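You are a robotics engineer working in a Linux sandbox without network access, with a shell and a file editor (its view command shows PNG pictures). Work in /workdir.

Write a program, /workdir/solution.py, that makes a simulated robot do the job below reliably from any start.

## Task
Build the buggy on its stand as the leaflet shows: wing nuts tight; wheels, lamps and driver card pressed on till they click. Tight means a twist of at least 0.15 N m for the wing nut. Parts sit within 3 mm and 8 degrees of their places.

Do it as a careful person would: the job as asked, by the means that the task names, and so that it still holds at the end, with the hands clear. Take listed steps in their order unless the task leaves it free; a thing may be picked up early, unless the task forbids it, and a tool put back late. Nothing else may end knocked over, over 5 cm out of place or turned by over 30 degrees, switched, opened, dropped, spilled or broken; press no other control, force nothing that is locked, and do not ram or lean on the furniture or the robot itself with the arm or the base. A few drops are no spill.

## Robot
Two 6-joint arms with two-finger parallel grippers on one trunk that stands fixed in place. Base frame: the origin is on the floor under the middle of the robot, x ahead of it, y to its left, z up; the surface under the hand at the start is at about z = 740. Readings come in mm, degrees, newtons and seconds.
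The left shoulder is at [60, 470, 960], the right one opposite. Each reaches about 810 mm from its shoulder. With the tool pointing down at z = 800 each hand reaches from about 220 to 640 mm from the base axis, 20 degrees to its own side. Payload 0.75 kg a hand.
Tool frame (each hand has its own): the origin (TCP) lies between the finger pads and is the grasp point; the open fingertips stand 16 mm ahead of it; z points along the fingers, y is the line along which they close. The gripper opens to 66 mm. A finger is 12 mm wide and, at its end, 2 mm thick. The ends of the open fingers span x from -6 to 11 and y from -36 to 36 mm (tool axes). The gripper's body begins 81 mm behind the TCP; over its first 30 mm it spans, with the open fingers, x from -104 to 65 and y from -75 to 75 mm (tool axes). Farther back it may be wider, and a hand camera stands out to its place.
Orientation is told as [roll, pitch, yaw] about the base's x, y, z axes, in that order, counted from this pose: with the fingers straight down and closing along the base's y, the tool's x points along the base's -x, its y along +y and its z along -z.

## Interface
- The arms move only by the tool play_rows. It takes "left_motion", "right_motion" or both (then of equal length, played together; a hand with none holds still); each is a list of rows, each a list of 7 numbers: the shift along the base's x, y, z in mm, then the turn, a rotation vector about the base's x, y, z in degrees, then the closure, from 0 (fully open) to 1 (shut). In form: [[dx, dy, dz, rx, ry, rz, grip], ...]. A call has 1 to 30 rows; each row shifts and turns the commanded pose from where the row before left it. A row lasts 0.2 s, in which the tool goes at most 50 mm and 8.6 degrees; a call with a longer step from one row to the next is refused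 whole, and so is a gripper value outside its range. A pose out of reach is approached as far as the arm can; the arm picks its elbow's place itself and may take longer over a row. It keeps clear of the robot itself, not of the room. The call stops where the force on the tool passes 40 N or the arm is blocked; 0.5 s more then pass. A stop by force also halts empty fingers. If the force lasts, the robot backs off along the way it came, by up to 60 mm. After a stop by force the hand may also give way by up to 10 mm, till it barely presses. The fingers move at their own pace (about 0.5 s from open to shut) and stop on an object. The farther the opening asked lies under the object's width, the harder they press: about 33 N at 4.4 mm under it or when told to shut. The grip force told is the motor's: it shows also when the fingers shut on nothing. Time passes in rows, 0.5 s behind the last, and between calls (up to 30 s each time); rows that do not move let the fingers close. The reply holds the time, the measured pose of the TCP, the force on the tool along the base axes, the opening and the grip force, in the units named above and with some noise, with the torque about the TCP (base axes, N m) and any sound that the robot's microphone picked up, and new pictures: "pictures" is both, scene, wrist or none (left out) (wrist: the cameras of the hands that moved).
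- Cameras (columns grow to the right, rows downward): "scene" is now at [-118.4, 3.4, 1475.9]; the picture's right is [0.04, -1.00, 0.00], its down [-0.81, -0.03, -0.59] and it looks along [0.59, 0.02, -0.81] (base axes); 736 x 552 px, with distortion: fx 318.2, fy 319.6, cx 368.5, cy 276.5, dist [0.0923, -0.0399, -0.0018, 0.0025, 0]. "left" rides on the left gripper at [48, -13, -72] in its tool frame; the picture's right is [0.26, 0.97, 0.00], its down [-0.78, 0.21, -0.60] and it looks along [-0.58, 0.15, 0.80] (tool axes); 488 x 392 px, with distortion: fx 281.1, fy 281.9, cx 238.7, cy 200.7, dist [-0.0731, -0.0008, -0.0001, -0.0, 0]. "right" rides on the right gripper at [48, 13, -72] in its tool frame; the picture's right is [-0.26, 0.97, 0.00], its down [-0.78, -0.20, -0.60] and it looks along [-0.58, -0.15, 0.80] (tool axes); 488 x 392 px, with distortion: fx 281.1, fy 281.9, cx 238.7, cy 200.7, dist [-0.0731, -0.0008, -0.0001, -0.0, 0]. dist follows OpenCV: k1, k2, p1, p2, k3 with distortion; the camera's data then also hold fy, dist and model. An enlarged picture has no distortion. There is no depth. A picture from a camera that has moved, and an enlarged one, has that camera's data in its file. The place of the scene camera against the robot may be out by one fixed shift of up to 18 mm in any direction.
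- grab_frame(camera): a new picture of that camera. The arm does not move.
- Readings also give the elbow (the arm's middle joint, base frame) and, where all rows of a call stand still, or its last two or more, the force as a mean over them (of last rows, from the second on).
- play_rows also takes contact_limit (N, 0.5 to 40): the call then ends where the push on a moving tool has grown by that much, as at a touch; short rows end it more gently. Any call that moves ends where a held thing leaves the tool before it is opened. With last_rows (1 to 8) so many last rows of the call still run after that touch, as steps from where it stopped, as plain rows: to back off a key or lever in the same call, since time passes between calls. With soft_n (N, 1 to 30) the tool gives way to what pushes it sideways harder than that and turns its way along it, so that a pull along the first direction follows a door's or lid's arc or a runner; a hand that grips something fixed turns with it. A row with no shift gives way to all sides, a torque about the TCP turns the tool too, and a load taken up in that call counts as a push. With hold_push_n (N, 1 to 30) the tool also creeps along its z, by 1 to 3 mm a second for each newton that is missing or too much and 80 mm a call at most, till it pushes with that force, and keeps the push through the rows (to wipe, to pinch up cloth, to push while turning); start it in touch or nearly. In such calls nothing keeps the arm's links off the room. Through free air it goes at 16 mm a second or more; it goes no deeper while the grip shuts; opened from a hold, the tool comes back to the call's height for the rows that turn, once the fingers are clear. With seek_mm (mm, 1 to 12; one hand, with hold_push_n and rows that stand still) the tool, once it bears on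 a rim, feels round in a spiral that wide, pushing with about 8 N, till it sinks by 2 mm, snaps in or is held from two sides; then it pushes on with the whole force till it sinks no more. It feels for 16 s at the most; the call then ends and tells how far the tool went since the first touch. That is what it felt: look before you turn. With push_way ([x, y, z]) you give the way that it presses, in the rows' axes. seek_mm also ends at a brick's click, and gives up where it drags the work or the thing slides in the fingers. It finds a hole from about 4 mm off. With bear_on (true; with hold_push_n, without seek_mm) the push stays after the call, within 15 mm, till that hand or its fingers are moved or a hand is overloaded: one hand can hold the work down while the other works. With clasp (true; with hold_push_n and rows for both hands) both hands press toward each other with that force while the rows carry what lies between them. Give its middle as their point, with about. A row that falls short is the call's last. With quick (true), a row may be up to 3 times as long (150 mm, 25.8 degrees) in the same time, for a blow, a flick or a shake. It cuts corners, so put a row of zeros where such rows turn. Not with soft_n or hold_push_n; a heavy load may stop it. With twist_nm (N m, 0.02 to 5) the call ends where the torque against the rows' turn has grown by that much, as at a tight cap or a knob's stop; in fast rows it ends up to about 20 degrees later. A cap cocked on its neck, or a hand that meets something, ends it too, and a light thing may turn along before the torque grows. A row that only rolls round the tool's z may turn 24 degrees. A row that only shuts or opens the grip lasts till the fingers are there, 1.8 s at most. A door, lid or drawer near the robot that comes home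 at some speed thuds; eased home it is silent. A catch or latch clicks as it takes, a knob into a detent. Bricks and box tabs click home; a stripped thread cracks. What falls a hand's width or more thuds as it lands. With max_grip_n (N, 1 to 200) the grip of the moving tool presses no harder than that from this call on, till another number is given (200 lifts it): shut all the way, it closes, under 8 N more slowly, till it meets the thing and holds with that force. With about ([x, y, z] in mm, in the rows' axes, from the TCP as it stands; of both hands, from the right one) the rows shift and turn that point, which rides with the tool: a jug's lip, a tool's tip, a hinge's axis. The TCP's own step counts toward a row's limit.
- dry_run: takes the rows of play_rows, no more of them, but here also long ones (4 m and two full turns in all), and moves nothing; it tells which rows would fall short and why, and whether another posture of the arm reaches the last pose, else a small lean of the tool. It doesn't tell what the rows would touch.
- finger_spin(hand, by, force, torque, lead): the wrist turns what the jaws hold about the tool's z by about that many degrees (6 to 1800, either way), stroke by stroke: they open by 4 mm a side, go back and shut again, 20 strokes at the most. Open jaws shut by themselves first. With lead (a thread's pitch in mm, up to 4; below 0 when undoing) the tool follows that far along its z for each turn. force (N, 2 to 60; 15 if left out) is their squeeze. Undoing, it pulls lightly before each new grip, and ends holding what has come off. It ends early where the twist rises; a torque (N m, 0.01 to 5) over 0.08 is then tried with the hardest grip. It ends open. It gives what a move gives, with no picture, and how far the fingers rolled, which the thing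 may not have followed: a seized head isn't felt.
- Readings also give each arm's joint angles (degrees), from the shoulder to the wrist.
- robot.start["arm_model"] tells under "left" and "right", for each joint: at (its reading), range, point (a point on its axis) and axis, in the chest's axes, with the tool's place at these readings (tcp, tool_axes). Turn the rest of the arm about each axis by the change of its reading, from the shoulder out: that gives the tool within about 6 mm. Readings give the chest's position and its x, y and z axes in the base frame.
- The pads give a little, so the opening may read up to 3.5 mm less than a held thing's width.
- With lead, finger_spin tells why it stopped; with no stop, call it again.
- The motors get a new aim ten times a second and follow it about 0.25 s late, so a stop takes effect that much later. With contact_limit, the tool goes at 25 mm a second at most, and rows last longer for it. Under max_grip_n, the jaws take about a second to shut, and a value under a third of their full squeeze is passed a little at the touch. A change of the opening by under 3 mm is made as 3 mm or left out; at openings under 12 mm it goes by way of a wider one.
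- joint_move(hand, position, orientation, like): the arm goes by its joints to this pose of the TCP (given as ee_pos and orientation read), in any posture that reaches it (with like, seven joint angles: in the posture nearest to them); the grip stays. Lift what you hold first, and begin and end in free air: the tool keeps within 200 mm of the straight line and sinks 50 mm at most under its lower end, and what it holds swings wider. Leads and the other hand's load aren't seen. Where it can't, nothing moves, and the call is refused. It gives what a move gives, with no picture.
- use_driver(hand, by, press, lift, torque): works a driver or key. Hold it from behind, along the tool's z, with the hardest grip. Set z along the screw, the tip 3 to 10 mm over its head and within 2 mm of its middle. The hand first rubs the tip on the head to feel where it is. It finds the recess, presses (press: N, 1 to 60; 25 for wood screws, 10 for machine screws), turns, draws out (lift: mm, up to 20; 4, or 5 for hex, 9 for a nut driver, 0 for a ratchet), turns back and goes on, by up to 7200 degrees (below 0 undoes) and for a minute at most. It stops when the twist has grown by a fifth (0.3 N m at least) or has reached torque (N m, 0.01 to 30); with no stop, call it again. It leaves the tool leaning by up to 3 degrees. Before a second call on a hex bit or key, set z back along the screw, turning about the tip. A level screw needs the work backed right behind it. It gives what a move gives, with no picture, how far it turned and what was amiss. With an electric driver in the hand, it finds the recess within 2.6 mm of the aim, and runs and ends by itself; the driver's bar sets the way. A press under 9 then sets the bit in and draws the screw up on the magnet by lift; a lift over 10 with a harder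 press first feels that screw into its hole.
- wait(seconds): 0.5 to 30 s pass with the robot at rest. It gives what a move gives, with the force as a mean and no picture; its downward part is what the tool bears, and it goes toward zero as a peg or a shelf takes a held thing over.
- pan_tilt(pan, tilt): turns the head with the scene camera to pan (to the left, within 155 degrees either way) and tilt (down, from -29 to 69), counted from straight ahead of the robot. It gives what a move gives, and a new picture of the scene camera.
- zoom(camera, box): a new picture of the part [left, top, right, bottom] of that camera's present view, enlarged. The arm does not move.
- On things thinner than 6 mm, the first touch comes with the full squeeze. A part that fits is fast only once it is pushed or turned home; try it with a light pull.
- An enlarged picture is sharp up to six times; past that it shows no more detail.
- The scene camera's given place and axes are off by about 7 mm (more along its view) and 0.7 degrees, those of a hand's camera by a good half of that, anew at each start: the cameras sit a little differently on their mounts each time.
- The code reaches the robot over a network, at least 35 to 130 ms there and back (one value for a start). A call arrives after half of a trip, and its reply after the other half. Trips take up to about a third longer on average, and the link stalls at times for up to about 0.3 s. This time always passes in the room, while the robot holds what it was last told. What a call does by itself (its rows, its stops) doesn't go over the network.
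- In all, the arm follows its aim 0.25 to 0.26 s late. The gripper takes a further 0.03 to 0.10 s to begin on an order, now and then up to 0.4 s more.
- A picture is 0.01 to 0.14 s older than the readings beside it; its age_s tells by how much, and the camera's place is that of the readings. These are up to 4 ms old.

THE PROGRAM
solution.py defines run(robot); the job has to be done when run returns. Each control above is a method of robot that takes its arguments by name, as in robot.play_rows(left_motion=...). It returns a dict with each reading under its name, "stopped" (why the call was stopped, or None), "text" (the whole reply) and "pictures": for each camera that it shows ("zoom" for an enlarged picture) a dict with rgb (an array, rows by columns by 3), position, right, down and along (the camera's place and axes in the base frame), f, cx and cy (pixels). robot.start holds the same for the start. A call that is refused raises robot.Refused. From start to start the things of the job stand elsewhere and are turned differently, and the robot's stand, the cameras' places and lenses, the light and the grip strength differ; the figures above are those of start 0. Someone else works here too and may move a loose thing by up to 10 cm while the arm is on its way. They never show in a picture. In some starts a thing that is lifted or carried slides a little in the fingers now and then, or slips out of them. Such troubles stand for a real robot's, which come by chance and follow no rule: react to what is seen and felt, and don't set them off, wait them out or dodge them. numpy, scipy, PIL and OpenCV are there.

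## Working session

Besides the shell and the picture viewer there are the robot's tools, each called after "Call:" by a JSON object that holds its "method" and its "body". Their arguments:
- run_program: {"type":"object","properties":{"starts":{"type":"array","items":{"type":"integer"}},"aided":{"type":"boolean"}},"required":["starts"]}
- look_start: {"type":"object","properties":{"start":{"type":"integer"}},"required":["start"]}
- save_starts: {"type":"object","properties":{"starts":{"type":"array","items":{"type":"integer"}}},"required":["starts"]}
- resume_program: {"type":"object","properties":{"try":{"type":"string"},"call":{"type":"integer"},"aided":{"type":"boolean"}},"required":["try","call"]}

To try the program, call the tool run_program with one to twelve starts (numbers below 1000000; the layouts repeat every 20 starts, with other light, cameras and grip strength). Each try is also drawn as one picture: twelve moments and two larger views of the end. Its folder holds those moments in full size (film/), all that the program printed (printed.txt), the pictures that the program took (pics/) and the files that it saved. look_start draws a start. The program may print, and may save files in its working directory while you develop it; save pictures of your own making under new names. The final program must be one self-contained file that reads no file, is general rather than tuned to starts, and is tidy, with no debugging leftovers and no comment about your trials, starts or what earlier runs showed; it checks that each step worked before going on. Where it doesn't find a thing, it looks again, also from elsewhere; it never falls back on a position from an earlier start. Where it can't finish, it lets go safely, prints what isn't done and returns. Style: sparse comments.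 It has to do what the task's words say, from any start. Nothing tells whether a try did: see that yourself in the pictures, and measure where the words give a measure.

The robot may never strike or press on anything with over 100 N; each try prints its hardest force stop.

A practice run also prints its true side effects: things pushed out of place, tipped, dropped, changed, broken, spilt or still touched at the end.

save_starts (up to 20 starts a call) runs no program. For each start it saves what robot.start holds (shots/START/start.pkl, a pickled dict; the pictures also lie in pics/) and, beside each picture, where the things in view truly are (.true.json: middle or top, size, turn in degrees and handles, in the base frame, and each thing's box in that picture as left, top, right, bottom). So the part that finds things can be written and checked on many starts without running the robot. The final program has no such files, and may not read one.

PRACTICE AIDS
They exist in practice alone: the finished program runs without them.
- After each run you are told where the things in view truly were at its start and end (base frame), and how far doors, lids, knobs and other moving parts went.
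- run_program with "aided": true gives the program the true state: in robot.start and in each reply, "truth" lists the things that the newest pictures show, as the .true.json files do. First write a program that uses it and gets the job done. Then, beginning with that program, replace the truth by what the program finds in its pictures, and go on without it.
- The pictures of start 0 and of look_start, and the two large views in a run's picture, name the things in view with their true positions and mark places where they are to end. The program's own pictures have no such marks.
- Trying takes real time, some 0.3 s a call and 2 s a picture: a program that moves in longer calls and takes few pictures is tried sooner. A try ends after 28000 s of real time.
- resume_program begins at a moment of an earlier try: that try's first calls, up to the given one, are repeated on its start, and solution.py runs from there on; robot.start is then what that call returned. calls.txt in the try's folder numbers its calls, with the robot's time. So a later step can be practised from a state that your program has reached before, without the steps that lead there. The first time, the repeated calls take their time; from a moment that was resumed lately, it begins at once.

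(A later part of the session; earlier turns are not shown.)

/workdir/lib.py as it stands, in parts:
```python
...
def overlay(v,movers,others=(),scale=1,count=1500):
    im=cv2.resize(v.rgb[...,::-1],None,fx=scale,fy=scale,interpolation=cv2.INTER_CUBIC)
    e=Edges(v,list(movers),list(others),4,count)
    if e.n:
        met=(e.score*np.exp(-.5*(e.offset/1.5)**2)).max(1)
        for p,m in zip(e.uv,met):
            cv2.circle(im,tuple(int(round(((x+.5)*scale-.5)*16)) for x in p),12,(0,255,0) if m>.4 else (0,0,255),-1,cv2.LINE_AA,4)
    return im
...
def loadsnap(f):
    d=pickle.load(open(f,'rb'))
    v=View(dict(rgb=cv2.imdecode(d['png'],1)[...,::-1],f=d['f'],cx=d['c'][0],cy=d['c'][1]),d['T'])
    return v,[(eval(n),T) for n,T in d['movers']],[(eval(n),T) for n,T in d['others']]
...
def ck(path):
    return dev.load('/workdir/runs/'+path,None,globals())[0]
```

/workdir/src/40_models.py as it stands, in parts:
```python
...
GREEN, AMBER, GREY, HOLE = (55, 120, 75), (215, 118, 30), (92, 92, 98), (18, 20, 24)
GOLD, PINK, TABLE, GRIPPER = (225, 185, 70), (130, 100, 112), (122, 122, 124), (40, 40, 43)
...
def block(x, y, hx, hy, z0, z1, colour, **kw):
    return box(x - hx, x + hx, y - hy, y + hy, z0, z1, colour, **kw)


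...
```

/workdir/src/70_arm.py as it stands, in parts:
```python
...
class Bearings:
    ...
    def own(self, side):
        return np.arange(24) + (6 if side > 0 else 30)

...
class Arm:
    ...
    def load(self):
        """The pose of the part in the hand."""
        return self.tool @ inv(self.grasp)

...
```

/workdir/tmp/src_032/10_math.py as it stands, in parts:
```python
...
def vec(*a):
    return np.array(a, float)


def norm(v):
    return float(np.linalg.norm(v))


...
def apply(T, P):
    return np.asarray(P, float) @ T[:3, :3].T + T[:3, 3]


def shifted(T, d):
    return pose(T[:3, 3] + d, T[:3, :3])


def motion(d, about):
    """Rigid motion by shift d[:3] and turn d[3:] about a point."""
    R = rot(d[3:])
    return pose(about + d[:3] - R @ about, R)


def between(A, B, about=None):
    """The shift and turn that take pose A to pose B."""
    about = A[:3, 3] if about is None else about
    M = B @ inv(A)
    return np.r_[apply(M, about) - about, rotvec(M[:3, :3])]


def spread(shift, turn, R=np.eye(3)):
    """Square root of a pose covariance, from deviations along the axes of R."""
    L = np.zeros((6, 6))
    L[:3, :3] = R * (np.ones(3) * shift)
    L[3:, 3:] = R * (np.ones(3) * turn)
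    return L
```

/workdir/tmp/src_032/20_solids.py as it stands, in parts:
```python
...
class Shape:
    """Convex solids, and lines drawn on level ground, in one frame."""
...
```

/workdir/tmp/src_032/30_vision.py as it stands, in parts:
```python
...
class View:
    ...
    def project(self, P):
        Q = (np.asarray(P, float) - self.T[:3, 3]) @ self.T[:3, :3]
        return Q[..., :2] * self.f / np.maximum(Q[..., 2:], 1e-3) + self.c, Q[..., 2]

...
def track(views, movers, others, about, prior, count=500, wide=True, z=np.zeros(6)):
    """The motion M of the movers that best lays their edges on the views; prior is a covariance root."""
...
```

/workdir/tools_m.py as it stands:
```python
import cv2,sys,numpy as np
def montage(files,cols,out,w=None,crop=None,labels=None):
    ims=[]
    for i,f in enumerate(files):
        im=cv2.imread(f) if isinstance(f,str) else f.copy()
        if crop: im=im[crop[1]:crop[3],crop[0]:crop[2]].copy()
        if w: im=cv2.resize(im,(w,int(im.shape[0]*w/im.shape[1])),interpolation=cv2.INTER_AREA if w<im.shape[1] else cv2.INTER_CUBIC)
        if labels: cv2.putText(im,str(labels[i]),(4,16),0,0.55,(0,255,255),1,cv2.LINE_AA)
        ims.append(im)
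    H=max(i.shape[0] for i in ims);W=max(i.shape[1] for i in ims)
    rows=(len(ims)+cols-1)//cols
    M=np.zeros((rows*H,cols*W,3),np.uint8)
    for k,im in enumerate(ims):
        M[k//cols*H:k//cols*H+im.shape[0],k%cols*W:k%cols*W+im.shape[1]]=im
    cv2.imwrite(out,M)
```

View /workdir/tmp/a.png

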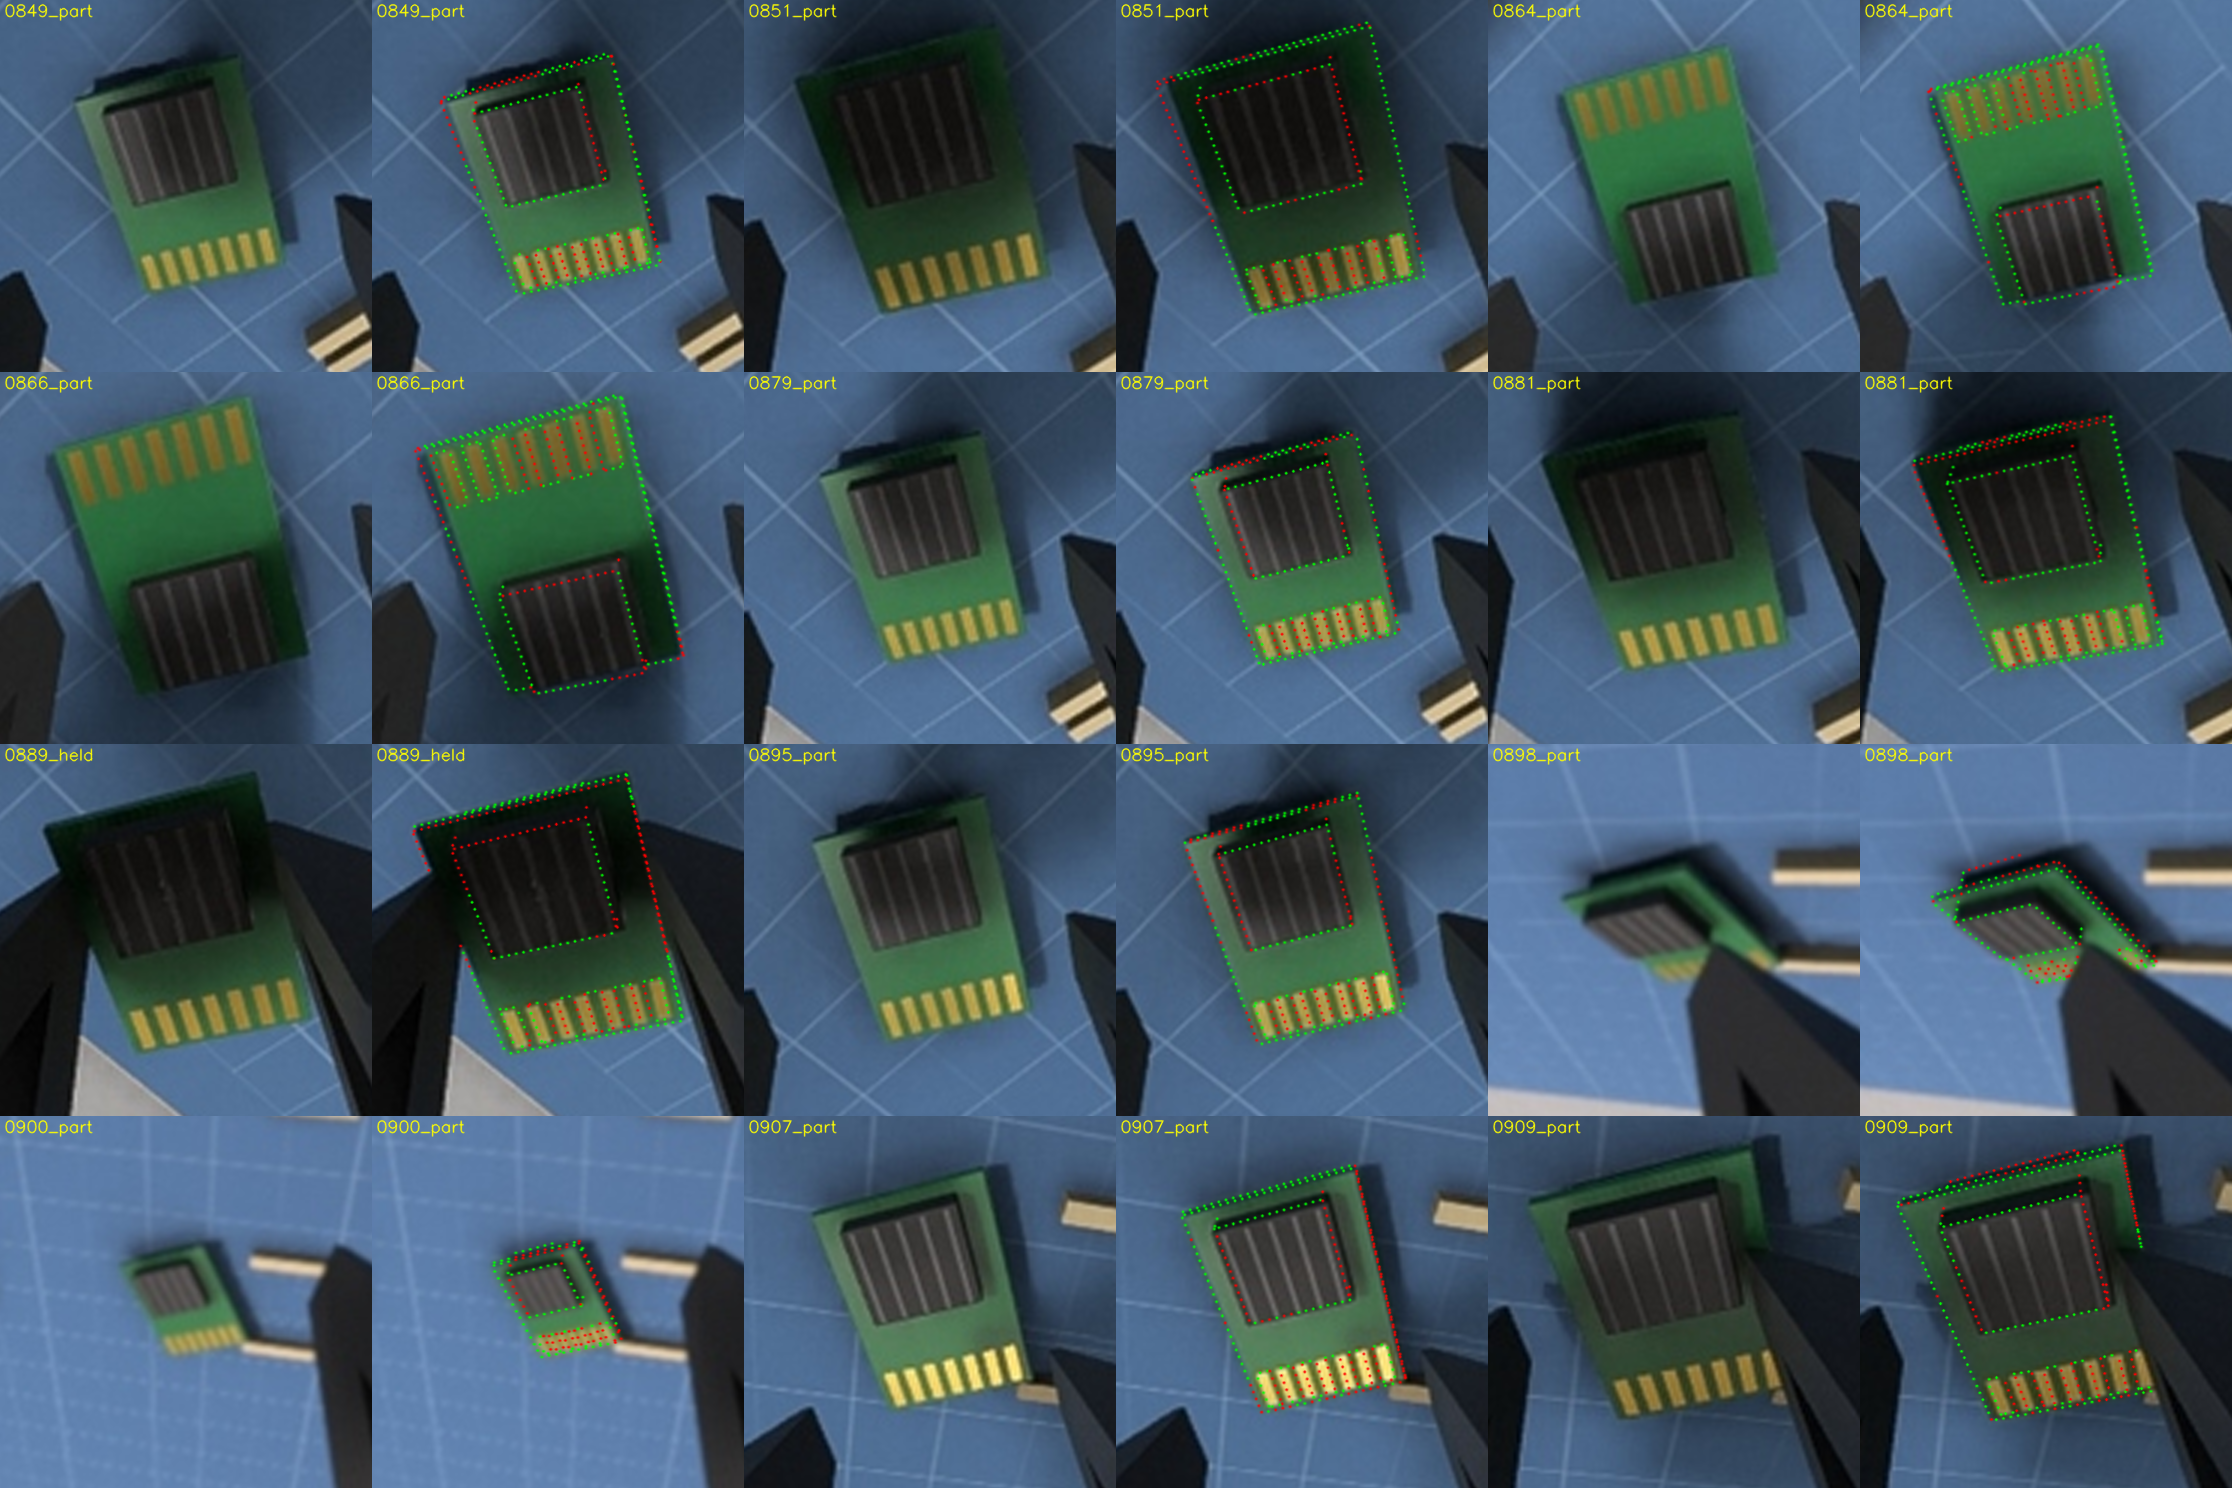

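```bash
cd /workdir && cat > t50.py <<'E'
from lib import *
fs=sorted(glob.glob('runs/03[24]_start*/dbg/*.pkl'))
S=[]
for f in fs:
    d=pickle.load(open(f,'rb'))
    if d['movers'] and d['movers'][0][0]=='CARD.shape': S.append((f,)+loadsnap(f))
print(len(S),[s[0][5:] for s in S])
def card(p):
    L,hx,hy,z0,z1,pitch,w,c0,c1=p
    s=[block(0,0,0.8,15,0,L,GREEN),block(0,0,hx,hy,z0,z1,(66,66,72))]
    s+=[block(0,(k-3)*pitch,0.83,w,c0,c1,GOLD,trust=.5) for k in range(7)]
    return Shape(s)
p=vec(42,6,10,22.5,40.5,4,1.2,1,9)
Ts=[s[2][0][1] for s in S]
def score(p,wide=False,keep=False):
    sh=card(p);q=[]
    for i,(f,v,m,o) in enumerate(S):
        fit=track([v],[(sh,Ts[i])],o,apply(Ts[i],sh.centre),spread(1.2,3),400,wide=wide)
        q.append(fit.quality)
        if keep: Ts[i]=fit.M@Ts[i]
    return np.array(q)
print(score(p,True,True))
for it,st in enumerate((1,.5,.5,.25,.25)):
    for k,sc in enumerate((.6,.6,.6,.6,.6,.08,.2,.5,.5)):
        c=[(score(p+np.eye(9)[k]*sc*st*a).mean(),a) for a in (-1,0,1)]
        p=p+np.eye(9)[k]*sc*st*max(c)[1]
    print(p,score(p,it<2,True).mean())
print(score(p))
E
time ./r t50.py
```

```text
20 ['032_start12/dbg/0559_part.pkl', '032_start12/dbg/0561_part.pkl', '032_start12/dbg/0566_held.pkl', '032_start12/dbg/0569_ins.pkl', '032_start12/dbg/0571_ins.pkl', '032_start12/dbg/0574_ins.pkl', '032_start12/dbg/0576_ins.pkl', '032_start12/dbg/0583_placed.pkl', '034_start6/dbg/0849_part.pkl', '034_start6/dbg/0851_part.pkl', '034_start6/dbg/0864_part.pkl', '034_start6/dbg/0866_part.pkl', '034_start6/dbg/0879_part.pkl', '034_start6/dbg/0881_part.pkl', '034_start6/dbg/0889_held.pkl', '034_start6/dbg/0895_part.pkl', '034_start6/dbg/0898_part.pkl', '034_start6/dbg/0900_part.pkl', '034_start6/dbg/0907_part.pkl', '034_start6/dbg/0909_part.pkl']
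[0.62 0.64 0.5  0.3  0.34 0.32 0.29 0.47 0.47 0.65 0.73 0.75 0.46 0.59 0.47 0.44 0.49 0.37 0.38 0.47]
[42.6   6.   10.   21.9  39.9   4.08  1.4   1.    9.  ] 0.4978686993431392
[42.3   6.   10.   21.9  39.9   4.08  1.3   1.    9.  ] 0.5006088215625504
[42.3   6.   10.   21.9  39.9   4.08  1.4   0.75  9.25] 0.5033122492424472
[42.3   6.   10.15 21.9  39.75  4.1   1.35  0.75  9.12] 0.5032311072079019
[42.3   6.   10.   21.9  39.75  4.1   1.4   0.88  9.12] 0.5057958300044473
[0.64 0.63 0.51 0.33 0.35 0.31 0.29 0.45 0.48 0.63 0.73 0.74 0.52 0.61 0.45 0.47 0.49 0.49 0.4  0.54]
real	0m20.422s
user	0m20.131s
sys	0m0.200s
```

```bash
cd /workdir && cat >> t50.py <<'E'
ims=[];sh=card(p)
for i,(f,v,m,o) in enumerate(S):
    if i in (0,1,2,3,5,7,8,11,13,14,18,19):
        c=v.project(apply(Ts[i],sh.centre))[0]*4
        for im in (cv2.resize(v.rgb[...,::-1],None,fx=4,fy=4,interpolation=cv2.INTER_CUBIC),overlay(v,[(sh,Ts[i])],o,scale=4,count=1000)):
            ims.append(cv2.getRectSubPix(im,(440,440),tuple(map(float,c))))
montage(ims[:12],4,'tmp/a.png');montage(ims[12:],4,'tmp/b.png')
E
./r t50.py >/dev/null; cat src/20_solids.py | sed -n 1,121p
```

```text
# ---------------------------------------------------------------- solids

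class Solid:
    """A convex solid lofted through rings of points."""

    def __init__(self, rings, colour, curved=False, trust=1.0):
        V = np.array(rings, float)
        K, N = V.shape[:2]
        self.points, self.colour, self.trust = V.reshape(-1, 3), vec(*colour), trust
        self.centre = (self.points.min(0) + self.points.max(0)) / 2
        self.radius = np.linalg.norm(self.points - self.centre, axis=1).max()
        W = np.roll(V, -1, 1)
        n = np.cross(W[1:] - V[:-1], V[1:] - W[:-1]).reshape(-1, 3)
        on = np.r_[V[:-1].reshape(-1, 3), V[0, :1], V[-1, :1]]
        n = np.r_[n, [np.cross(V[k], W[k]).sum(0) for k in (0, -1)]]
        n /= np.linalg.norm(n, axis=1)[:, None]
        n *= np.sign(((on - self.points.mean(0)) * n).sum(1))[:, None]
        self.n, self.d = n, (n * on).sum(1)
        side = np.arange((K - 1) * N).reshape(K - 1, N)
        caps = np.full((1, N), (K - 1) * N)
        self.a = np.r_[V.reshape(-1, 3), V[:-1].reshape(-1, 3)]
        self.b = np.r_[W.reshape(-1, 3), V[1:].reshape(-1, 3)]
        self.n1 = n[np.r_[np.r_[caps, side].ravel(), side.ravel()]]
        self.n2 = n[np.r_[np.r_[side, caps + 1].ravel(), np.roll(side, 1, 1).ravel()]]
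        self.smooth = np.full(len(self.a), curved)
        self.smooth[:N] = self.smooth[(K - 1) * N:K * N] = False


AXES = {'x': [2, 0, 1], 'y': [0, 2, 1], 'z': [0, 1, 2]}


def prism(outline, lo, hi, colour, axis='z', **kw):
    return Solid([np.c_[outline, np.full(len(outline), h)][:, AXES[axis]] for h in (lo, hi)], colour, **kw)


def box(x0, x1, y0, y1, z0, z1, colour, **kw):
    return prism([(x0, y0), (x1, y0), (x1, y1), (x0, y1)], z0, z1, colour, **kw)


def lathe(at, profile, colour, axis='z', sides=20, **kw):
    t = np.arange(sides) * 2 * math.pi / sides
    grow = 2 / (1 + math.cos(math.pi / sides))
    rings = [np.c_[at[0] + grow * r * np.cos(t), at[1] + grow * r * np.sin(t), np.full(sides, h)] for r, h in profile]
    return Solid([ring[:, AXES[axis]] for ring in rings], colour, curved=True, **kw)


def rod(at, r, lo, hi, colour, axis='z', **kw):
    return lathe(at, [(r, lo), (r, hi)], colour, axis, **kw)


def skin(solid, gap):
    """Points all over a solid that has two rings."""
    low, high = np.split(solid.points, 2)
    points = []
    for t in np.linspace(0, 1, int(np.linalg.norm(high - low, axis=1).max() / gap) + 2):
        ring = low + (high - low) * t
        for size in np.linspace(1, 0, int(solid.radius / 2 / gap) + 2 if t in (0, 1) else 1):
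            loop = ring.mean(0) + (ring - ring.mean(0)) * size
            for a, b in zip(loop, np.roll(loop, -1, 0)):
                points.append(np.linspace(a, b, int(norm(b - a) / gap) + 1, endpoint=False))
    points = np.concatenate(points)
    return points[np.unique(np.rint(points / gap * 3), axis=0, return_index=True)[1]]


class Shape:
    """Convex solids, and lines drawn on level ground, in one frame."""

    def __init__(self, solids, lines=(), shiny=False):
        self.solids, self.shiny = solids, shiny
        self.centres = np.array([s.centre for s in solids])
        self.radii = np.array([s.radius for s in solids])
        self.points = np.concatenate([s.points for s in solids])
        self.los, self.his = [np.array([f(s.points, 0) for s in solids]) for f in (np.min, np.max)]
        self.lo, self.hi = self.los.min(0), self.his.max(0)
        self.centre = (self.lo + self.hi) / 2
        self.radius = np.linalg.norm(self.points - self.centre, axis=1).max()
        cols = [np.concatenate([getattr(s, k) for s in solids]) for k in ('a', 'b', 'n1', 'n2', 'smooth')]
        cols.append(np.concatenate([np.full(len(s.a), s.trust) for s in solids]))
        cols.append(np.zeros(len(cols[0]), bool))
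        if len(lines):
            L, m = np.array(lines, float), len(lines)
            up = np.tile(Z, (m, 1))
            more = [L[:, 0], L[:, 1], up, up, np.zeros(m, bool), np.ones(m), np.ones(m, bool)]
            cols = [np.concatenate(c) for c in zip(cols, more)]
        a, b = cols[:2]
        cuts = np.ceil(np.linalg.norm(b - a, axis=1) / 16 + 1e-9).astype(int) * (cols[5] > 0)
        i = np.repeat(np.arange(len(a)), cuts)
        k = np.arange(len(i)) - np.repeat(np.cumsum(cuts) - cuts, cuts)
        step = (b - a)[i] / cuts[i, None]
        self.source, self.span = i, np.c_[k, k + 1] / cuts[i, None]
        self.a, self.b = a[i] + step * k[:, None], a[i] + step * (k[:, None] + 1)
        self.n1, self.n2, self.smooth, self.trust, self.line = [c[i] for c in cols[2:]]


def cast(things, origin, rays, shade=0.34):
    """Distance, shaded colour and index of the first thing that each unit ray meets."""
    dist = np.full(len(rays), np.inf)
    colour = np.full((len(rays), 3), 128.0)
    who = np.full(len(rays), -1)
    for k, (shape, T) in enumerate(things):
        R = T[:3, :3]
        o, D = (origin - T[:3, 3]) @ R, rays @ R
        c = shape.centre - o
        near = np.nonzero(c @ c - np.maximum(D @ c, 0) ** 2 < shape.radius ** 2)[0]
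        if not len(near):
            continue
        C = shape.centres - o
        close = (C * C).sum(1) - np.maximum(D[near] @ C.T, 0) ** 2 < shape.radii ** 2
        for j in np.nonzero(close.any(0))[0]:
            s, i = shape.solids[j], near[close[:, j]]
            slope = D[i] @ s.n.T
            slope[slope == 0] = 1e-12
            t = (s.d - s.n @ o) / slope
            entry = np.where(slope < 0, t, -np.inf)
            face = entry.argmax(1)
            t_in = entry[np.arange(len(i)), face]
            hit = (t_in < np.where(slope > 0, t, np.inf).min(1)) & (t_in > 0) & (t_in < dist[i])
            i = i[hit]
            dist[i], who[i] = t_in[hit], k
            colour[i] = s.colour * (1 - shade + shade * np.maximum(s.n[face[hit]] @ R[2], 0))[:, None]
    return dist, colour, who
```

View /workdir/tmp/a.png

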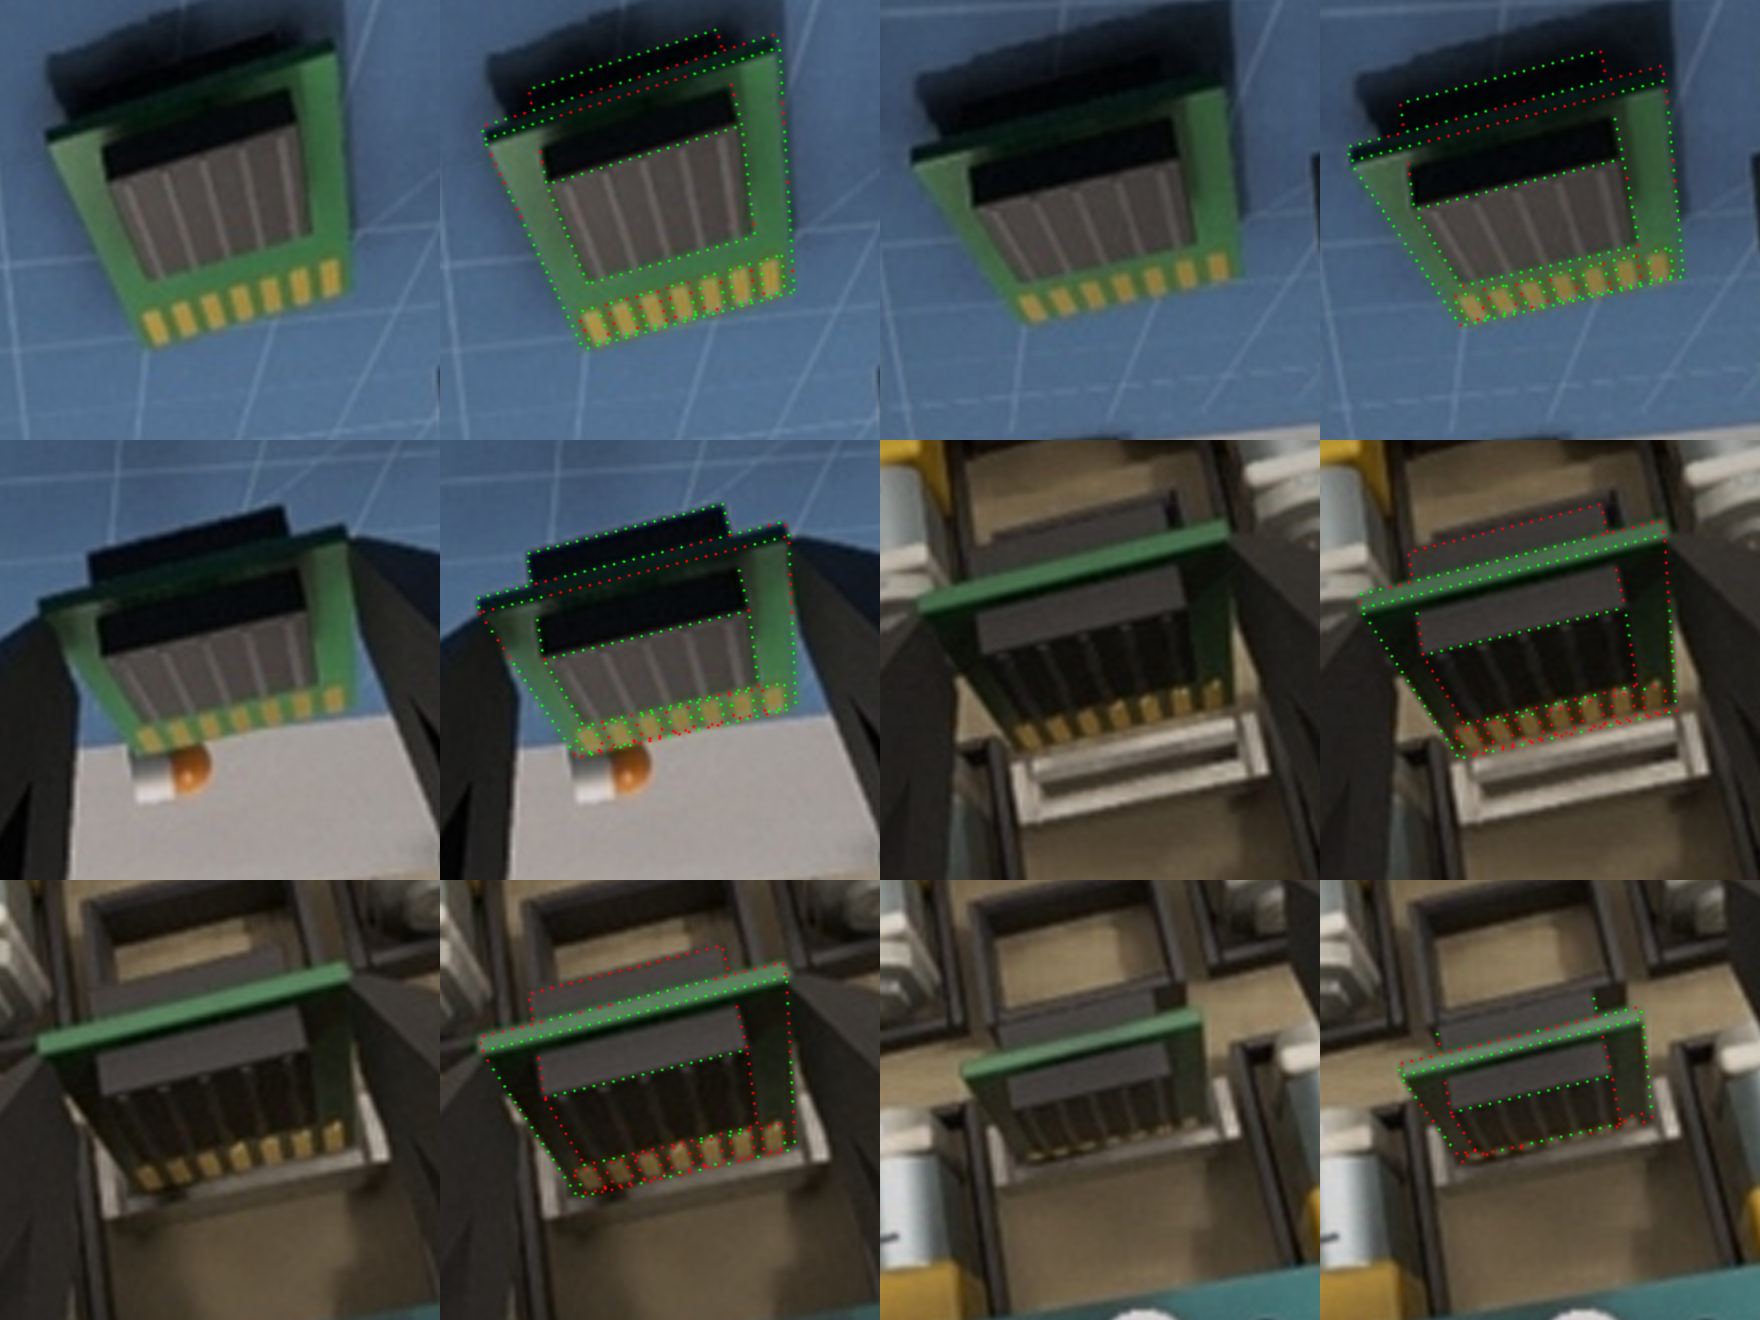

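```bash
cd /workdir && cat > t51.py <<'E'
from lib import *
fs=sorted(glob.glob('runs/03[24]_start*/dbg/*.pkl'))
S=[]
for f in fs:
    d=pickle.load(open(f,'rb'))
    if d['movers'] and d['movers'][0][0]=='CARD.shape': S.append((f,)+loadsnap(f))
def card(shiny=False,tr=.5,gold=GOLD,green=GREEN,sink=(66,66,72),one=False):
    s=[block(0,0,0.8,15,0,42.2,green),block(0,0,6,10,22,39.9,sink)]
    s+=[block(0,(k-3)*4.08,0.83,1.3,.9,9.1,gold,trust=tr) for k in range(7)]
    return Shape(s,shiny=shiny)
rng=np.random.default_rng(0)
for name,sh in dict(base=card(),shiny=card(True),tr=card(tr=.2),gold=card(gold=(200,170,60)),gold2=card(gold=(190,160,60),sink=(70,64,66),tr=.3),gold3=card(gold=(190,160,60),green=(50,115,62),sink=(60,56,58),tr=.3),sh2=card(True,tr=.3)).items():
    q=[];e=[];fal=[]
    for f,v,m,o in S:
        T=m[0][1]
        fit=track([v],[(sh,T)],o,apply(T,sh.centre),spread(1.2,3),300); T=fit.M@T; q.append(fit.quality)
        for k in range(3):
            U=motion(rng.normal(size=6)*[1.2,1.2,1.2,3,3,3],apply(T,sh.centre))@T
            f2=track([v],[(sh,U)],o,apply(U,sh.centre),spread(1.2,3),300); e.append(norm(between(T,f2.M@U)[:3]))
        U=shifted(T,T[:3,1]*18+T[:3,2]*9); fal.append(track([v],[(sh,U)],o,apply(U,sh.centre),spread(1.2,3),300).quality)
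    print(name,np.array(q),'err %.2f %.2f'%(np.median(e),np.percentile(e,90)),'false %.2f'%max(fal))
E
./r t51.py
```

```text
base [0.62 0.63 0.52 0.34 0.35 0.31 0.3  0.45 0.49 0.65 0.73 0.75 0.5  0.6  0.46 0.44 0.47 0.47 0.41 0.53] err 0.38 0.86 false 0.17
shiny [0.79 0.77 0.83 0.74 0.82 0.8  0.77 0.68 0.76 0.75 0.84 0.88 0.76 0.75 0.76 0.8  0.78 0.8  0.82 0.83] err 0.29 0.93 false 0.42
tr [0.64 0.63 0.52 0.35 0.35 0.32 0.3  0.47 0.5  0.67 0.75 0.73 0.51 0.59 0.43 0.46 0.48 0.47 0.45 0.56] err 0.24 1.18 false 0.16
gold [0.62 0.61 0.51 0.31 0.33 0.3  0.28 0.45 0.49 0.64 0.74 0.76 0.5  0.6  0.46 0.44 0.47 0.44 0.38 0.53] err 0.36 0.99 false 0.21
gold2 [0.62 0.6  0.51 0.31 0.34 0.31 0.3  0.44 0.5  0.65 0.75 0.76 0.5  0.62 0.43 0.44 0.47 0.46 0.42 0.53] err 0.25 1.19 false 0.18
gold3 [0.63 0.61 0.53 0.29 0.34 0.31 0.3  0.44 0.47 0.66 0.75 0.72 0.47 0.58 0.44 0.41 0.49 0.43 0.39 0.52] err 0.32 1.22 false 0.17
sh2 [0.79 0.77 0.83 0.75 0.82 0.8  0.77 0.69 0.76 0.74 0.85 0.88 0.77 0.75 0.76 0.79 0.79 0.82 0.81 0.82] err 0.27 1.41 false 0.43
```

```bash
cd /workdir/runs/034_start6 && awk '$1>=245 && $1<=389' log.txt | grep -vE " (look|key|chassis|load) " | cut -c1-170
```

```text
245 347s    seen aside [0.0 -0.7 0.0] h [-15.4 -15.1] turn [-0.6 -0.0 0.0] F [-2.4 0.5 9.9]
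245 347s ENTERED rear clamp bar 1
245 347s CHECKPOINT entered real 579
247 349s CHECKPOINT in rear clamp bar real 582
248 349s PLACED rear clamp bar [0.1 -0.5 1.0 -0.7 0.6 -0.0] out [0.8 1.2] 0.76 206.68
248 349s CHECKPOINT DONE rear clamp bar took 37 real 583
248 349s leg clamp bar left 0.00 True lean 0.61 open 32.00 [0.0 0.0 1.0]
250 353s part clamp bar [0.8 -0.3 1.0 -0.4 1.6 -0.1] 0.67 130.11 0
250 353s part clamp bar [0.8 -0.3 1.2 -0.7 1.9 -0.1] 0.66 130.73 0.03
252 356s part clamp bar [0.0 0.0 -0.2 -0.3 2.4 0.0] 0.65 156.06 0
255 359s pinch off [0.3 -0.6 -0.7 0.1 -0.1 -0.1]
256 360s width 15.40 16.00
260 368s    seen aside [1.2 -0.8 0.0] h [22.1 22.3] turn [-0.4 -0.6 0.3] F [-7.6 6.5 2.0]
261 370s    glide aside [-2.6 1.3 0.0] h [5.6 5.6] turn [0.1 0.3 -0.2] F [-7.2 7.3 0.7]
262 370s    seen aside [-2.7 1.0 0.0] h [5.8 5.4] turn [0.8 -0.0 0.1] F [-7.2 7.3 0.7]
263 371s    creep aside [-1.2 -0.1 0.0] h [1.7 1.3] turn [0.9 -0.0 0.1] F [-7.2 8.0 2.0]
264 372s    stroke aside [-0.3 -0.6 0.0] h [-2.2 -2.6] turn [0.9 -0.2 0.0] F [-6.5 6.2 2.1]
265 372s    seen aside [-0.2 -0.4 0.0] h [-2.0 -2.3] turn [0.6 -0.2 -0.0] F [-6.5 6.2 2.1]
267 374s    seen aside [-0.2 -0.3 0.0] h [-15.8 -15.8] turn [-0.0 -0.1 -0.5] F [-1.1 0.5 7.3]
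267 374s ENTERED front clamp bar 0
267 374s CHECKPOINT entered real 620
269 377s CHECKPOINT in front clamp bar real 625
270 377s PLACED front clamp bar [-0.3 -0.2 0.5 -0.7 -0.3 -0.7] out [0.4 0.7] 0.75 285.63
270 377s CHECKPOINT DONE front clamp bar took 28 real 626
270 377s leg wing nut left 4.48 True lean 29.77 open 44.00 [0.0 0.0 1.0]
273 385s part wing nut [0.3 0.0 0.0 0.2 0.1 0.4] 0.67 111.79 0
273 385s part wing nut [0.8 -0.3 0.5 3.4 -0.7 -2.4] 0.68 120.26 0.03
275 387s part wing nut [0.4 -0.3 0.4 3.0 -0.7 -2.8] 0.72 120.44 0
277 390s pinch off [-0.7 0.6 -0.2 -0.0 0.0 0.0]
278 391s width 26.90 28.00
282 399s    seen aside [0.4 1.4 0.0] h [20.2] turn [-0.6 -0.3 0.0] F [-4.0 2.2 4.1]
283 401s    glide aside [-3.7 1.5 0.0] h [3.1] turn [0.2 0.2 -0.1] F [-8.4 4.6 3.8]
284 401s    seen aside [-3.5 1.0 0.0] h [3.4] turn [-1.1 -0.2 0.0] F [-8.4 4.6 3.8]
285 402s    creep aside [-0.7 -0.4 0.0] h [0.8] turn [-1.2 -0.6 -0.1] F [-9.5 3.4 3.7]
286 403s    stroke aside [-0.4 -0.1 0.0] h [0.2] turn [-1.3 -0.6 -0.2] F [-9.7 4.6 6.5]
287 405s    glide aside [-3.1 0.2 0.0] h [5.0] turn [-0.0 -0.3 -0.2] F [-7.8 3.5 3.1]
288 406s    creep aside [-0.7 -0.6 0.0] h [0.7] turn [0.1 -0.3 -0.1] F [-9.4 3.4 4.0]
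289 406s    stroke aside [-0.2 -0.5 0.0] h [0.3] turn [-0.2 -0.2 -0.4] F [-12.8 7.3 8.2]
290 408s    glide aside [-1.2 -0.3 0.0] h [3.9] turn [-0.0 -0.4 -0.1] F [-6.2 3.5 3.8]
291 409s    creep aside [-1.4 -0.4 0.0] h [0.6] turn [0.1 -0.1 -0.1] F [-9.1 3.6 4.6]
292 410s    stroke aside [-0.8 -0.5 0.0] h [0.2] turn [-0.3 -0.2 -0.1] F [-10.4 4.7 7.9]
293 411s    glide aside [-1.0 0.1 0.0] h [3.8] turn [0.1 -0.4 -0.2] F [-4.6 2.3 3.4]
294 411s    seen aside [-1.0 0.4 0.0] h [3.7] turn [0.5 -0.3 -0.0] F [-4.6 2.3 3.4]
295 412s    creep aside [-1.1 0.6 0.0] h [1.1] turn [0.6 -0.3 0.0] F [-7.1 3.0 4.2]
296 413s    stroke aside [-1.1 0.8 0.0] h [-5.3] turn [0.6 -0.2 -0.0] F [-10.0 3.5 2.9]
297 413s    seen aside [0.3 0.6 0.0] h [-5.4] turn [0.7 -0.3 0.0] F [-10.0 3.5 2.9]
299 414s    seen aside [0.4 0.6 0.0] h [-5.5] turn [0.7 -0.5 0.0] F [-10.2 5.4 6.4]
299 414s ENTERED rear wing nut 3
299 414s CHECKPOINT entered real 679
301 418s CHECKPOINT in rear wing nut real 683
302 418s PLACED rear wing nut [0.4 0.8 5.9 0.9 -0.6 0.1] out [5.9] 0.68 97.62
304 423s nut [54.6 -0.2 34.6] turned -2.31 tilt 2.12 0.68 1
306 431s rolled -35.91 159.72 off [-2.4 0.1 -2.4] w 16.30 twist 0.13
309 435s nut [54.8 -0.1 32.9] turned -1.32 tilt 1.00 0.66 1
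311 445s rolled -61.15 160.00 off [-2.6 -0.4 -1.4] w 16.10 twist 0.11
314 449s nut [54.7 -0.2 32.7] turned 0.47 tilt 1.22 0.67 1
316 458s rolled -62.60 160.00 off [-2.2 -1.0 -0.6] w 16.10 twist 0.12
319 462s nut [54.7 0.0 32.5] turned 1.71 tilt 1.69 0.66 1
321 474s rolled -63.43 160.02 off [-2.1 -1.1 -3.2] w 16.10 twist 0.12
324 479s nut [54.7 0.1 32.0] turned 0.90 tilt 0.41 0.66 1
326 490s rolled -63.02 159.82 off [-2.2 -0.5 -3.8] w 16.10 twist 0.15
329 494s nut [54.7 -0.1 31.4] turned 0.55 tilt 1.24 0.68 1
331 503s rolled -62.77 159.91 off [-1.0 -0.5 -4.0] w 16.10 twist 0.11
334 507s nut [54.8 -0.0 30.8] turned -1.40 tilt 1.28 0.68 1
336 515s rolled -60.71 159.95 off [-2.7 -0.6 -4.7] w 16.10 twist 0.19
339 519s nut [54.8 0.1 30.6] turned 0.58 tilt 1.38 0.69 1
341 528s rolled -62.68 159.96 off [-1.8 -1.1 -3.7] w 16.10 twist 0.13
344 532s nut [54.8 -0.1 30.4] turned -0.04 tilt 1.53 0.70 1
347 544s rolled -61.92 159.90 off [-2.2 -0.4 -2.8] w 16.10 twist 0.12
350 548s nut [54.9 -0.1 29.9] turned 0.59 tilt 0.98 0.67 1
353 563s rolled -62.79 160.01 off [-1.9 -1.2 -3.1] w 16.10 twist 0.12
356 567s nut [54.8 -0.1 29.4] turned -0.09 tilt 0.97 0.69 1
359 578s rolled -61.97 160.19 off [-2.2 -1.0 -3.5] w 16.10 twist 0.16
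362 582s nut [54.7 -0.1 29.0] turned 0.88 tilt 0.84 0.70 1
365 598s rolled -62.40 160.16 off [-2.1 -0.9 -1.5] w 16.30 twist 0.17
368 602s nut [54.6 -0.1 28.9] turned 1.29 tilt 0.43 0.70 1
370 613s STOP stopped in row 22 (left hand): the torque grew by the amount asked; the commanded pose is now the measured one
370 613s rolled -63.51 60.53 off [0.4 -1.8 -0.4] w 15.60 twist -0.10
375 618s nut [55.1 0.3 28.9] turned 0.89 tilt 0.48 0.75 1
381 626s swing -16.67 twist 0.01 idle 0.12 off [1.2 -1.2 2.6 -0.6 -0.5 0.0] F [-0.9 0.1 2.0] w 16.30
382 628s swing -8.33 twist 0.14 idle 0.12 off [0.0 -1.9 2.6 -0.4 -0.2 -0.2] F [-14.8 9.1 1.0] w 16.60
383 628s swing 0.00 twist 0.24 idle 0.12 off [-0.3 -2.0 2.6 -0.3 -0.0 0.3] F [-15.0 9.6 1.6] w 16.60
384 630s swing 8.33 twist 0.25 idle 0.12 off [-0.6 -1.9 2.1 -0.1 0.1 0.3] F [3.2 -4.2 10.4] w 16.80
385 631s swing 16.67 twist 0.33 idle 0.12 off [-1.1 -1.9 2.3 -0.3 0.1 0.3] F [-3.3 0.1 6.8] w 16.80
389 635s nut [55.1 0.0 28.5] turned 2.55 tilt 2.29 0.70 1
389 635s TIGHT 0.33 0.19
389 635s CHECKPOINT DONE rear wing nut took 258 real 1108
389 635s leg wing nut left 4.14 True lean 27.61 open 44.00 [0.0 0.0 1.0]
```

```bash
cd /workdir && cat > t52.py <<'E'
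from lib import *
for r in ('034_start6/ck_846','034_start14/ck_267','034_start11/ck_439','034_start9/ck_455'):
    c=ck(r+'.pkl')
    for a in c.arms:
        i=c.bearings.own(a.side); print(r,a.name,c.bearings.x[i][:18]); 
    print('   sd',np.sqrt(np.diag(c.bearings.P))[i][:18], c.arms[0].play.band,c.arms[1].play.band)
E
./r t52.py; for s in 6 14 11 9; do echo start $s; grep -E "rolled|TIGHT|STOP|PLACED.*nut" runs/034_start$s/log.txt | awk '{if($3=="rolled"){n++; t+=$5-$4-42; printf "%d:%d ", $4,$5} else if($3=="TIGHT"){print " => strokes",n,"turn",t, $0; n=0;t=0} else if ($3=="STOP") printf "[stop] "; else print $0}'; done
```

```text
034_start6/ck_846 left [-0.71  0.48 -0.23  3.37 -1.43 -0.55 -0.02 -0.64 -1.31  0.39 -0.5  -0.32 -0.1  -0.35  0.05  0.52  2.03  0.1 ]
034_start6/ck_846 right [ 0.03  0.26  0.16 -1.07 -0.83 -0.99 -0.06 -0.44 -0.7  -0.23 -0.34 -0.18  0.25 -0.91  0.26 -1.07 -2.26 -1.16]
   sd [0.16 0.16 0.13 0.05 0.06 0.67 0.12 0.12 0.37 0.04 0.04 0.67 0.12 0.22 0.09 1.94 1.42 1.49] [0.15 0.75 0.34 0.12 0.09 0.28] [0.23 0.81 0.39 0.11 0.1  0.24]
034_start14/ck_267 left [ 1.04  0.24 -0.02 -3.77  0.69  0.95 -0.04 -0.27 -0.19  0.33 -0.46 -0.23  0.03 -0.32  0.13  0.12  0.42 -4.53]
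034_start14/ck_267 right [-0.24  1.24 -1.2   1.2   1.71  0.88 -0.63 -0.31  0.15  0.02 -0.53  0.13 -0.31 -0.31 -0.13  0.72 -0.37  5.96]
   sd [0.17 0.19 0.14 0.08 0.11 0.68 0.24 0.2  0.82 0.06 0.06 0.67 0.16 0.23 0.19 1.93 1.43 1.6 ] [0.1  0.77 0.42 0.03 0.07 0.21] [0.12 0.75 0.51 0.07 0.1  0.23]
034_start11/ck_439 left [ 0.96 -0.24 -0.68 -1.85 -1.7  -1.35 -0.05 -0.2  -0.43  0.29 -0.6  -0.02  0.04 -0.57  0.11 -1.55  2.   -1.88]
034_start11/ck_439 right [-1.23 -0.58 -0.17  2.85 -0.06 -1.27 -0.32  0.31  0.29 -0.22 -0.44 -0.08  0.2  -0.5  -0.15  1.   -1.38  2.26]
   sd [0.17 0.21 0.18 0.09 0.1  0.68 0.35 0.4  0.85 0.09 0.09 0.67 0.15 0.27 0.13 1.94 1.46 1.58] [0.22 0.74 0.49 0.08 0.09 0.22] [0.22 0.74 0.38 0.1  0.15 0.2 ]
034_start9/ck_455 left [-1.26  0.05 -0.17  3.67  0.87 -1.07 -0.04 -0.18 -0.84  0.28 -0.53  0.06  0.03 -0.45  0.1   1.32  1.26 -0.15]
034_start9/ck_455 right [ 0.34 -0.2   0.   -0.9  -0.03 -1.49 -0.27 -0.24  2.45 -0.05 -0.49 -0.13  0.2  -0.66 -0.33 -0.94 -2.14  0.44]
   sd [0.17 0.21 0.16 0.09 0.15 0.68 0.2  0.19 1.02 0.06 0.06 0.67 0.14 0.26 0.18 1.94 1.45 1.65] [0.2  0.77 0.43 0.12 0.12 0.25] [0.26 0.77 0.39 0.06 0.09 0.22]
start 6
302 418s PLACED rear wing nut [0.4 0.8 5.9 0.9 -0.6 0.1] out [5.9] 0.68 97.62
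-35:159 -61:160 -62:160 -63:160 -63:159 -62:159 -60:159 -62:159 -61:159 -62:160 -61:160 -62:160 [stop] -63:60  => strokes 13 turn 2219.03 389 635s TIGHT 0.33 0.19
412 668s PLACED front wing nut [0.2 -0.0 3.7 0.9 -0.4 0.1] out [3.7] 0.81 93.98
-105:159 -62:159 -62:160 -61:160 -60:159 -61:159 -61:159 -62:160 -60:159 -59:159 -59:159 -60:159 [stop] -64:-14  => strokes 13 turn 2200.19 503 905s TIGHT 0.35 0.25
start 14
268 431s PLACED rear wing nut [0.1 -0.4 3.6 -0.1 0.3 -0.8] out [3.6] 0.88 95.50
-100:159 -65:159 -83:159 -80:159 -80:159 -60:159 -90:159 -87:160 -5:159 -77:160 -115:159 -65:160 -128:160 [stop] -21:68 [stop] -115:19 [stop] -122:73 427 815s PLACED rear wing nut [0.0 -0.0 0.0 0.0 0.0 0.0] out [0.0] 0.00 0
429 826s PLACED rear wing nut [-0.0 1.2 0.1 -3.6 -1.6 6.9] out [0.1] 0.78 69.98
[stop] -157:-117 [stop] -121:-102 [stop] -61:60 [stop] -56:16 [stop] [stop] [stop] 604 1044s PLACED rear wing nut [0.0 0.0 0.0 0.0 0.0 0.0] out [0.0] 0.00 0
606 1058s PLACED rear wing nut [0.3 -0.7 2.6 1.7 -0.8 0.4] out [2.6] 0.33 75.40
609 1069s PLACED rear wing nut [0.8 1.4 2.5 -0.1 0.7 -0.8] out [2.5] 0.44 73.04
617 1082s PLACED rear wing nut [0.0 0.0 0.0 0.0 0.0 0.0] out [0.0] 0.00 0
619 1095s PLACED rear wing nut [-1.1 -0.1 -0.2 -1.9 -0.8 -2.1] out [-0.2] 0.51 62.64
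start 11
216 294s PLACED rear wing nut [-0.0 0.8 5.9 -0.1 -0.6 -0.2] out [5.9] 0.73 105.68
-40:159 -56:159 -61:159 -53:159 -56:159 -53:159 -57:159 -56:159 -57:159 -56:159 -57:159 -57:159 [stop] -57:71  => strokes 13 turn 2165.76 303 500s TIGHT 0.33 0.45
343 556s PLACED front wing nut [0.3 0.4 3.4 0.4 0.5 0.1] out [3.4] 0.86 86.45
12:159 -53:160 -60:160 -61:160 -62:160 -62:160 -61:160 -61:159 -62:160 -60:160 -61:160 -61:160 -62:159 [stop] -69:-21  => strokes 14 turn 2259.55 439 787s TIGHT 0.38 -0.70
[stop] start 9
203 260s PLACED rear wing nut [-0.1 1.1 6.3 0.2 -0.1 -0.5] out [6.3] 0.70 99.15
-131:160 [stop] -139:159 -19:159 -63:159 -60:159 -61:159 -63:159 -62:159 -59:159 -58:159 -60:159 -61:159 [stop] -100:-32 [stop] -42:3  => strokes 14 turn 2281.14 337 550s TIGHT 0.38 -0.17
360 583s PLACED front wing nut [0.2 -0.4 3.2 0.8 -0.4 0.2] out [3.2] 0.82 100.21
-109:159 -55:159 -62:159 -57:159 -58:159 -57:159 -57:160 -53:160 -61:160 -61:159 -61:160 -62:159 [stop] -66:-16  => strokes 13 turn 2180.35 455 792s TIGHT 0.34 -0.11
[stop] [stop] 
```

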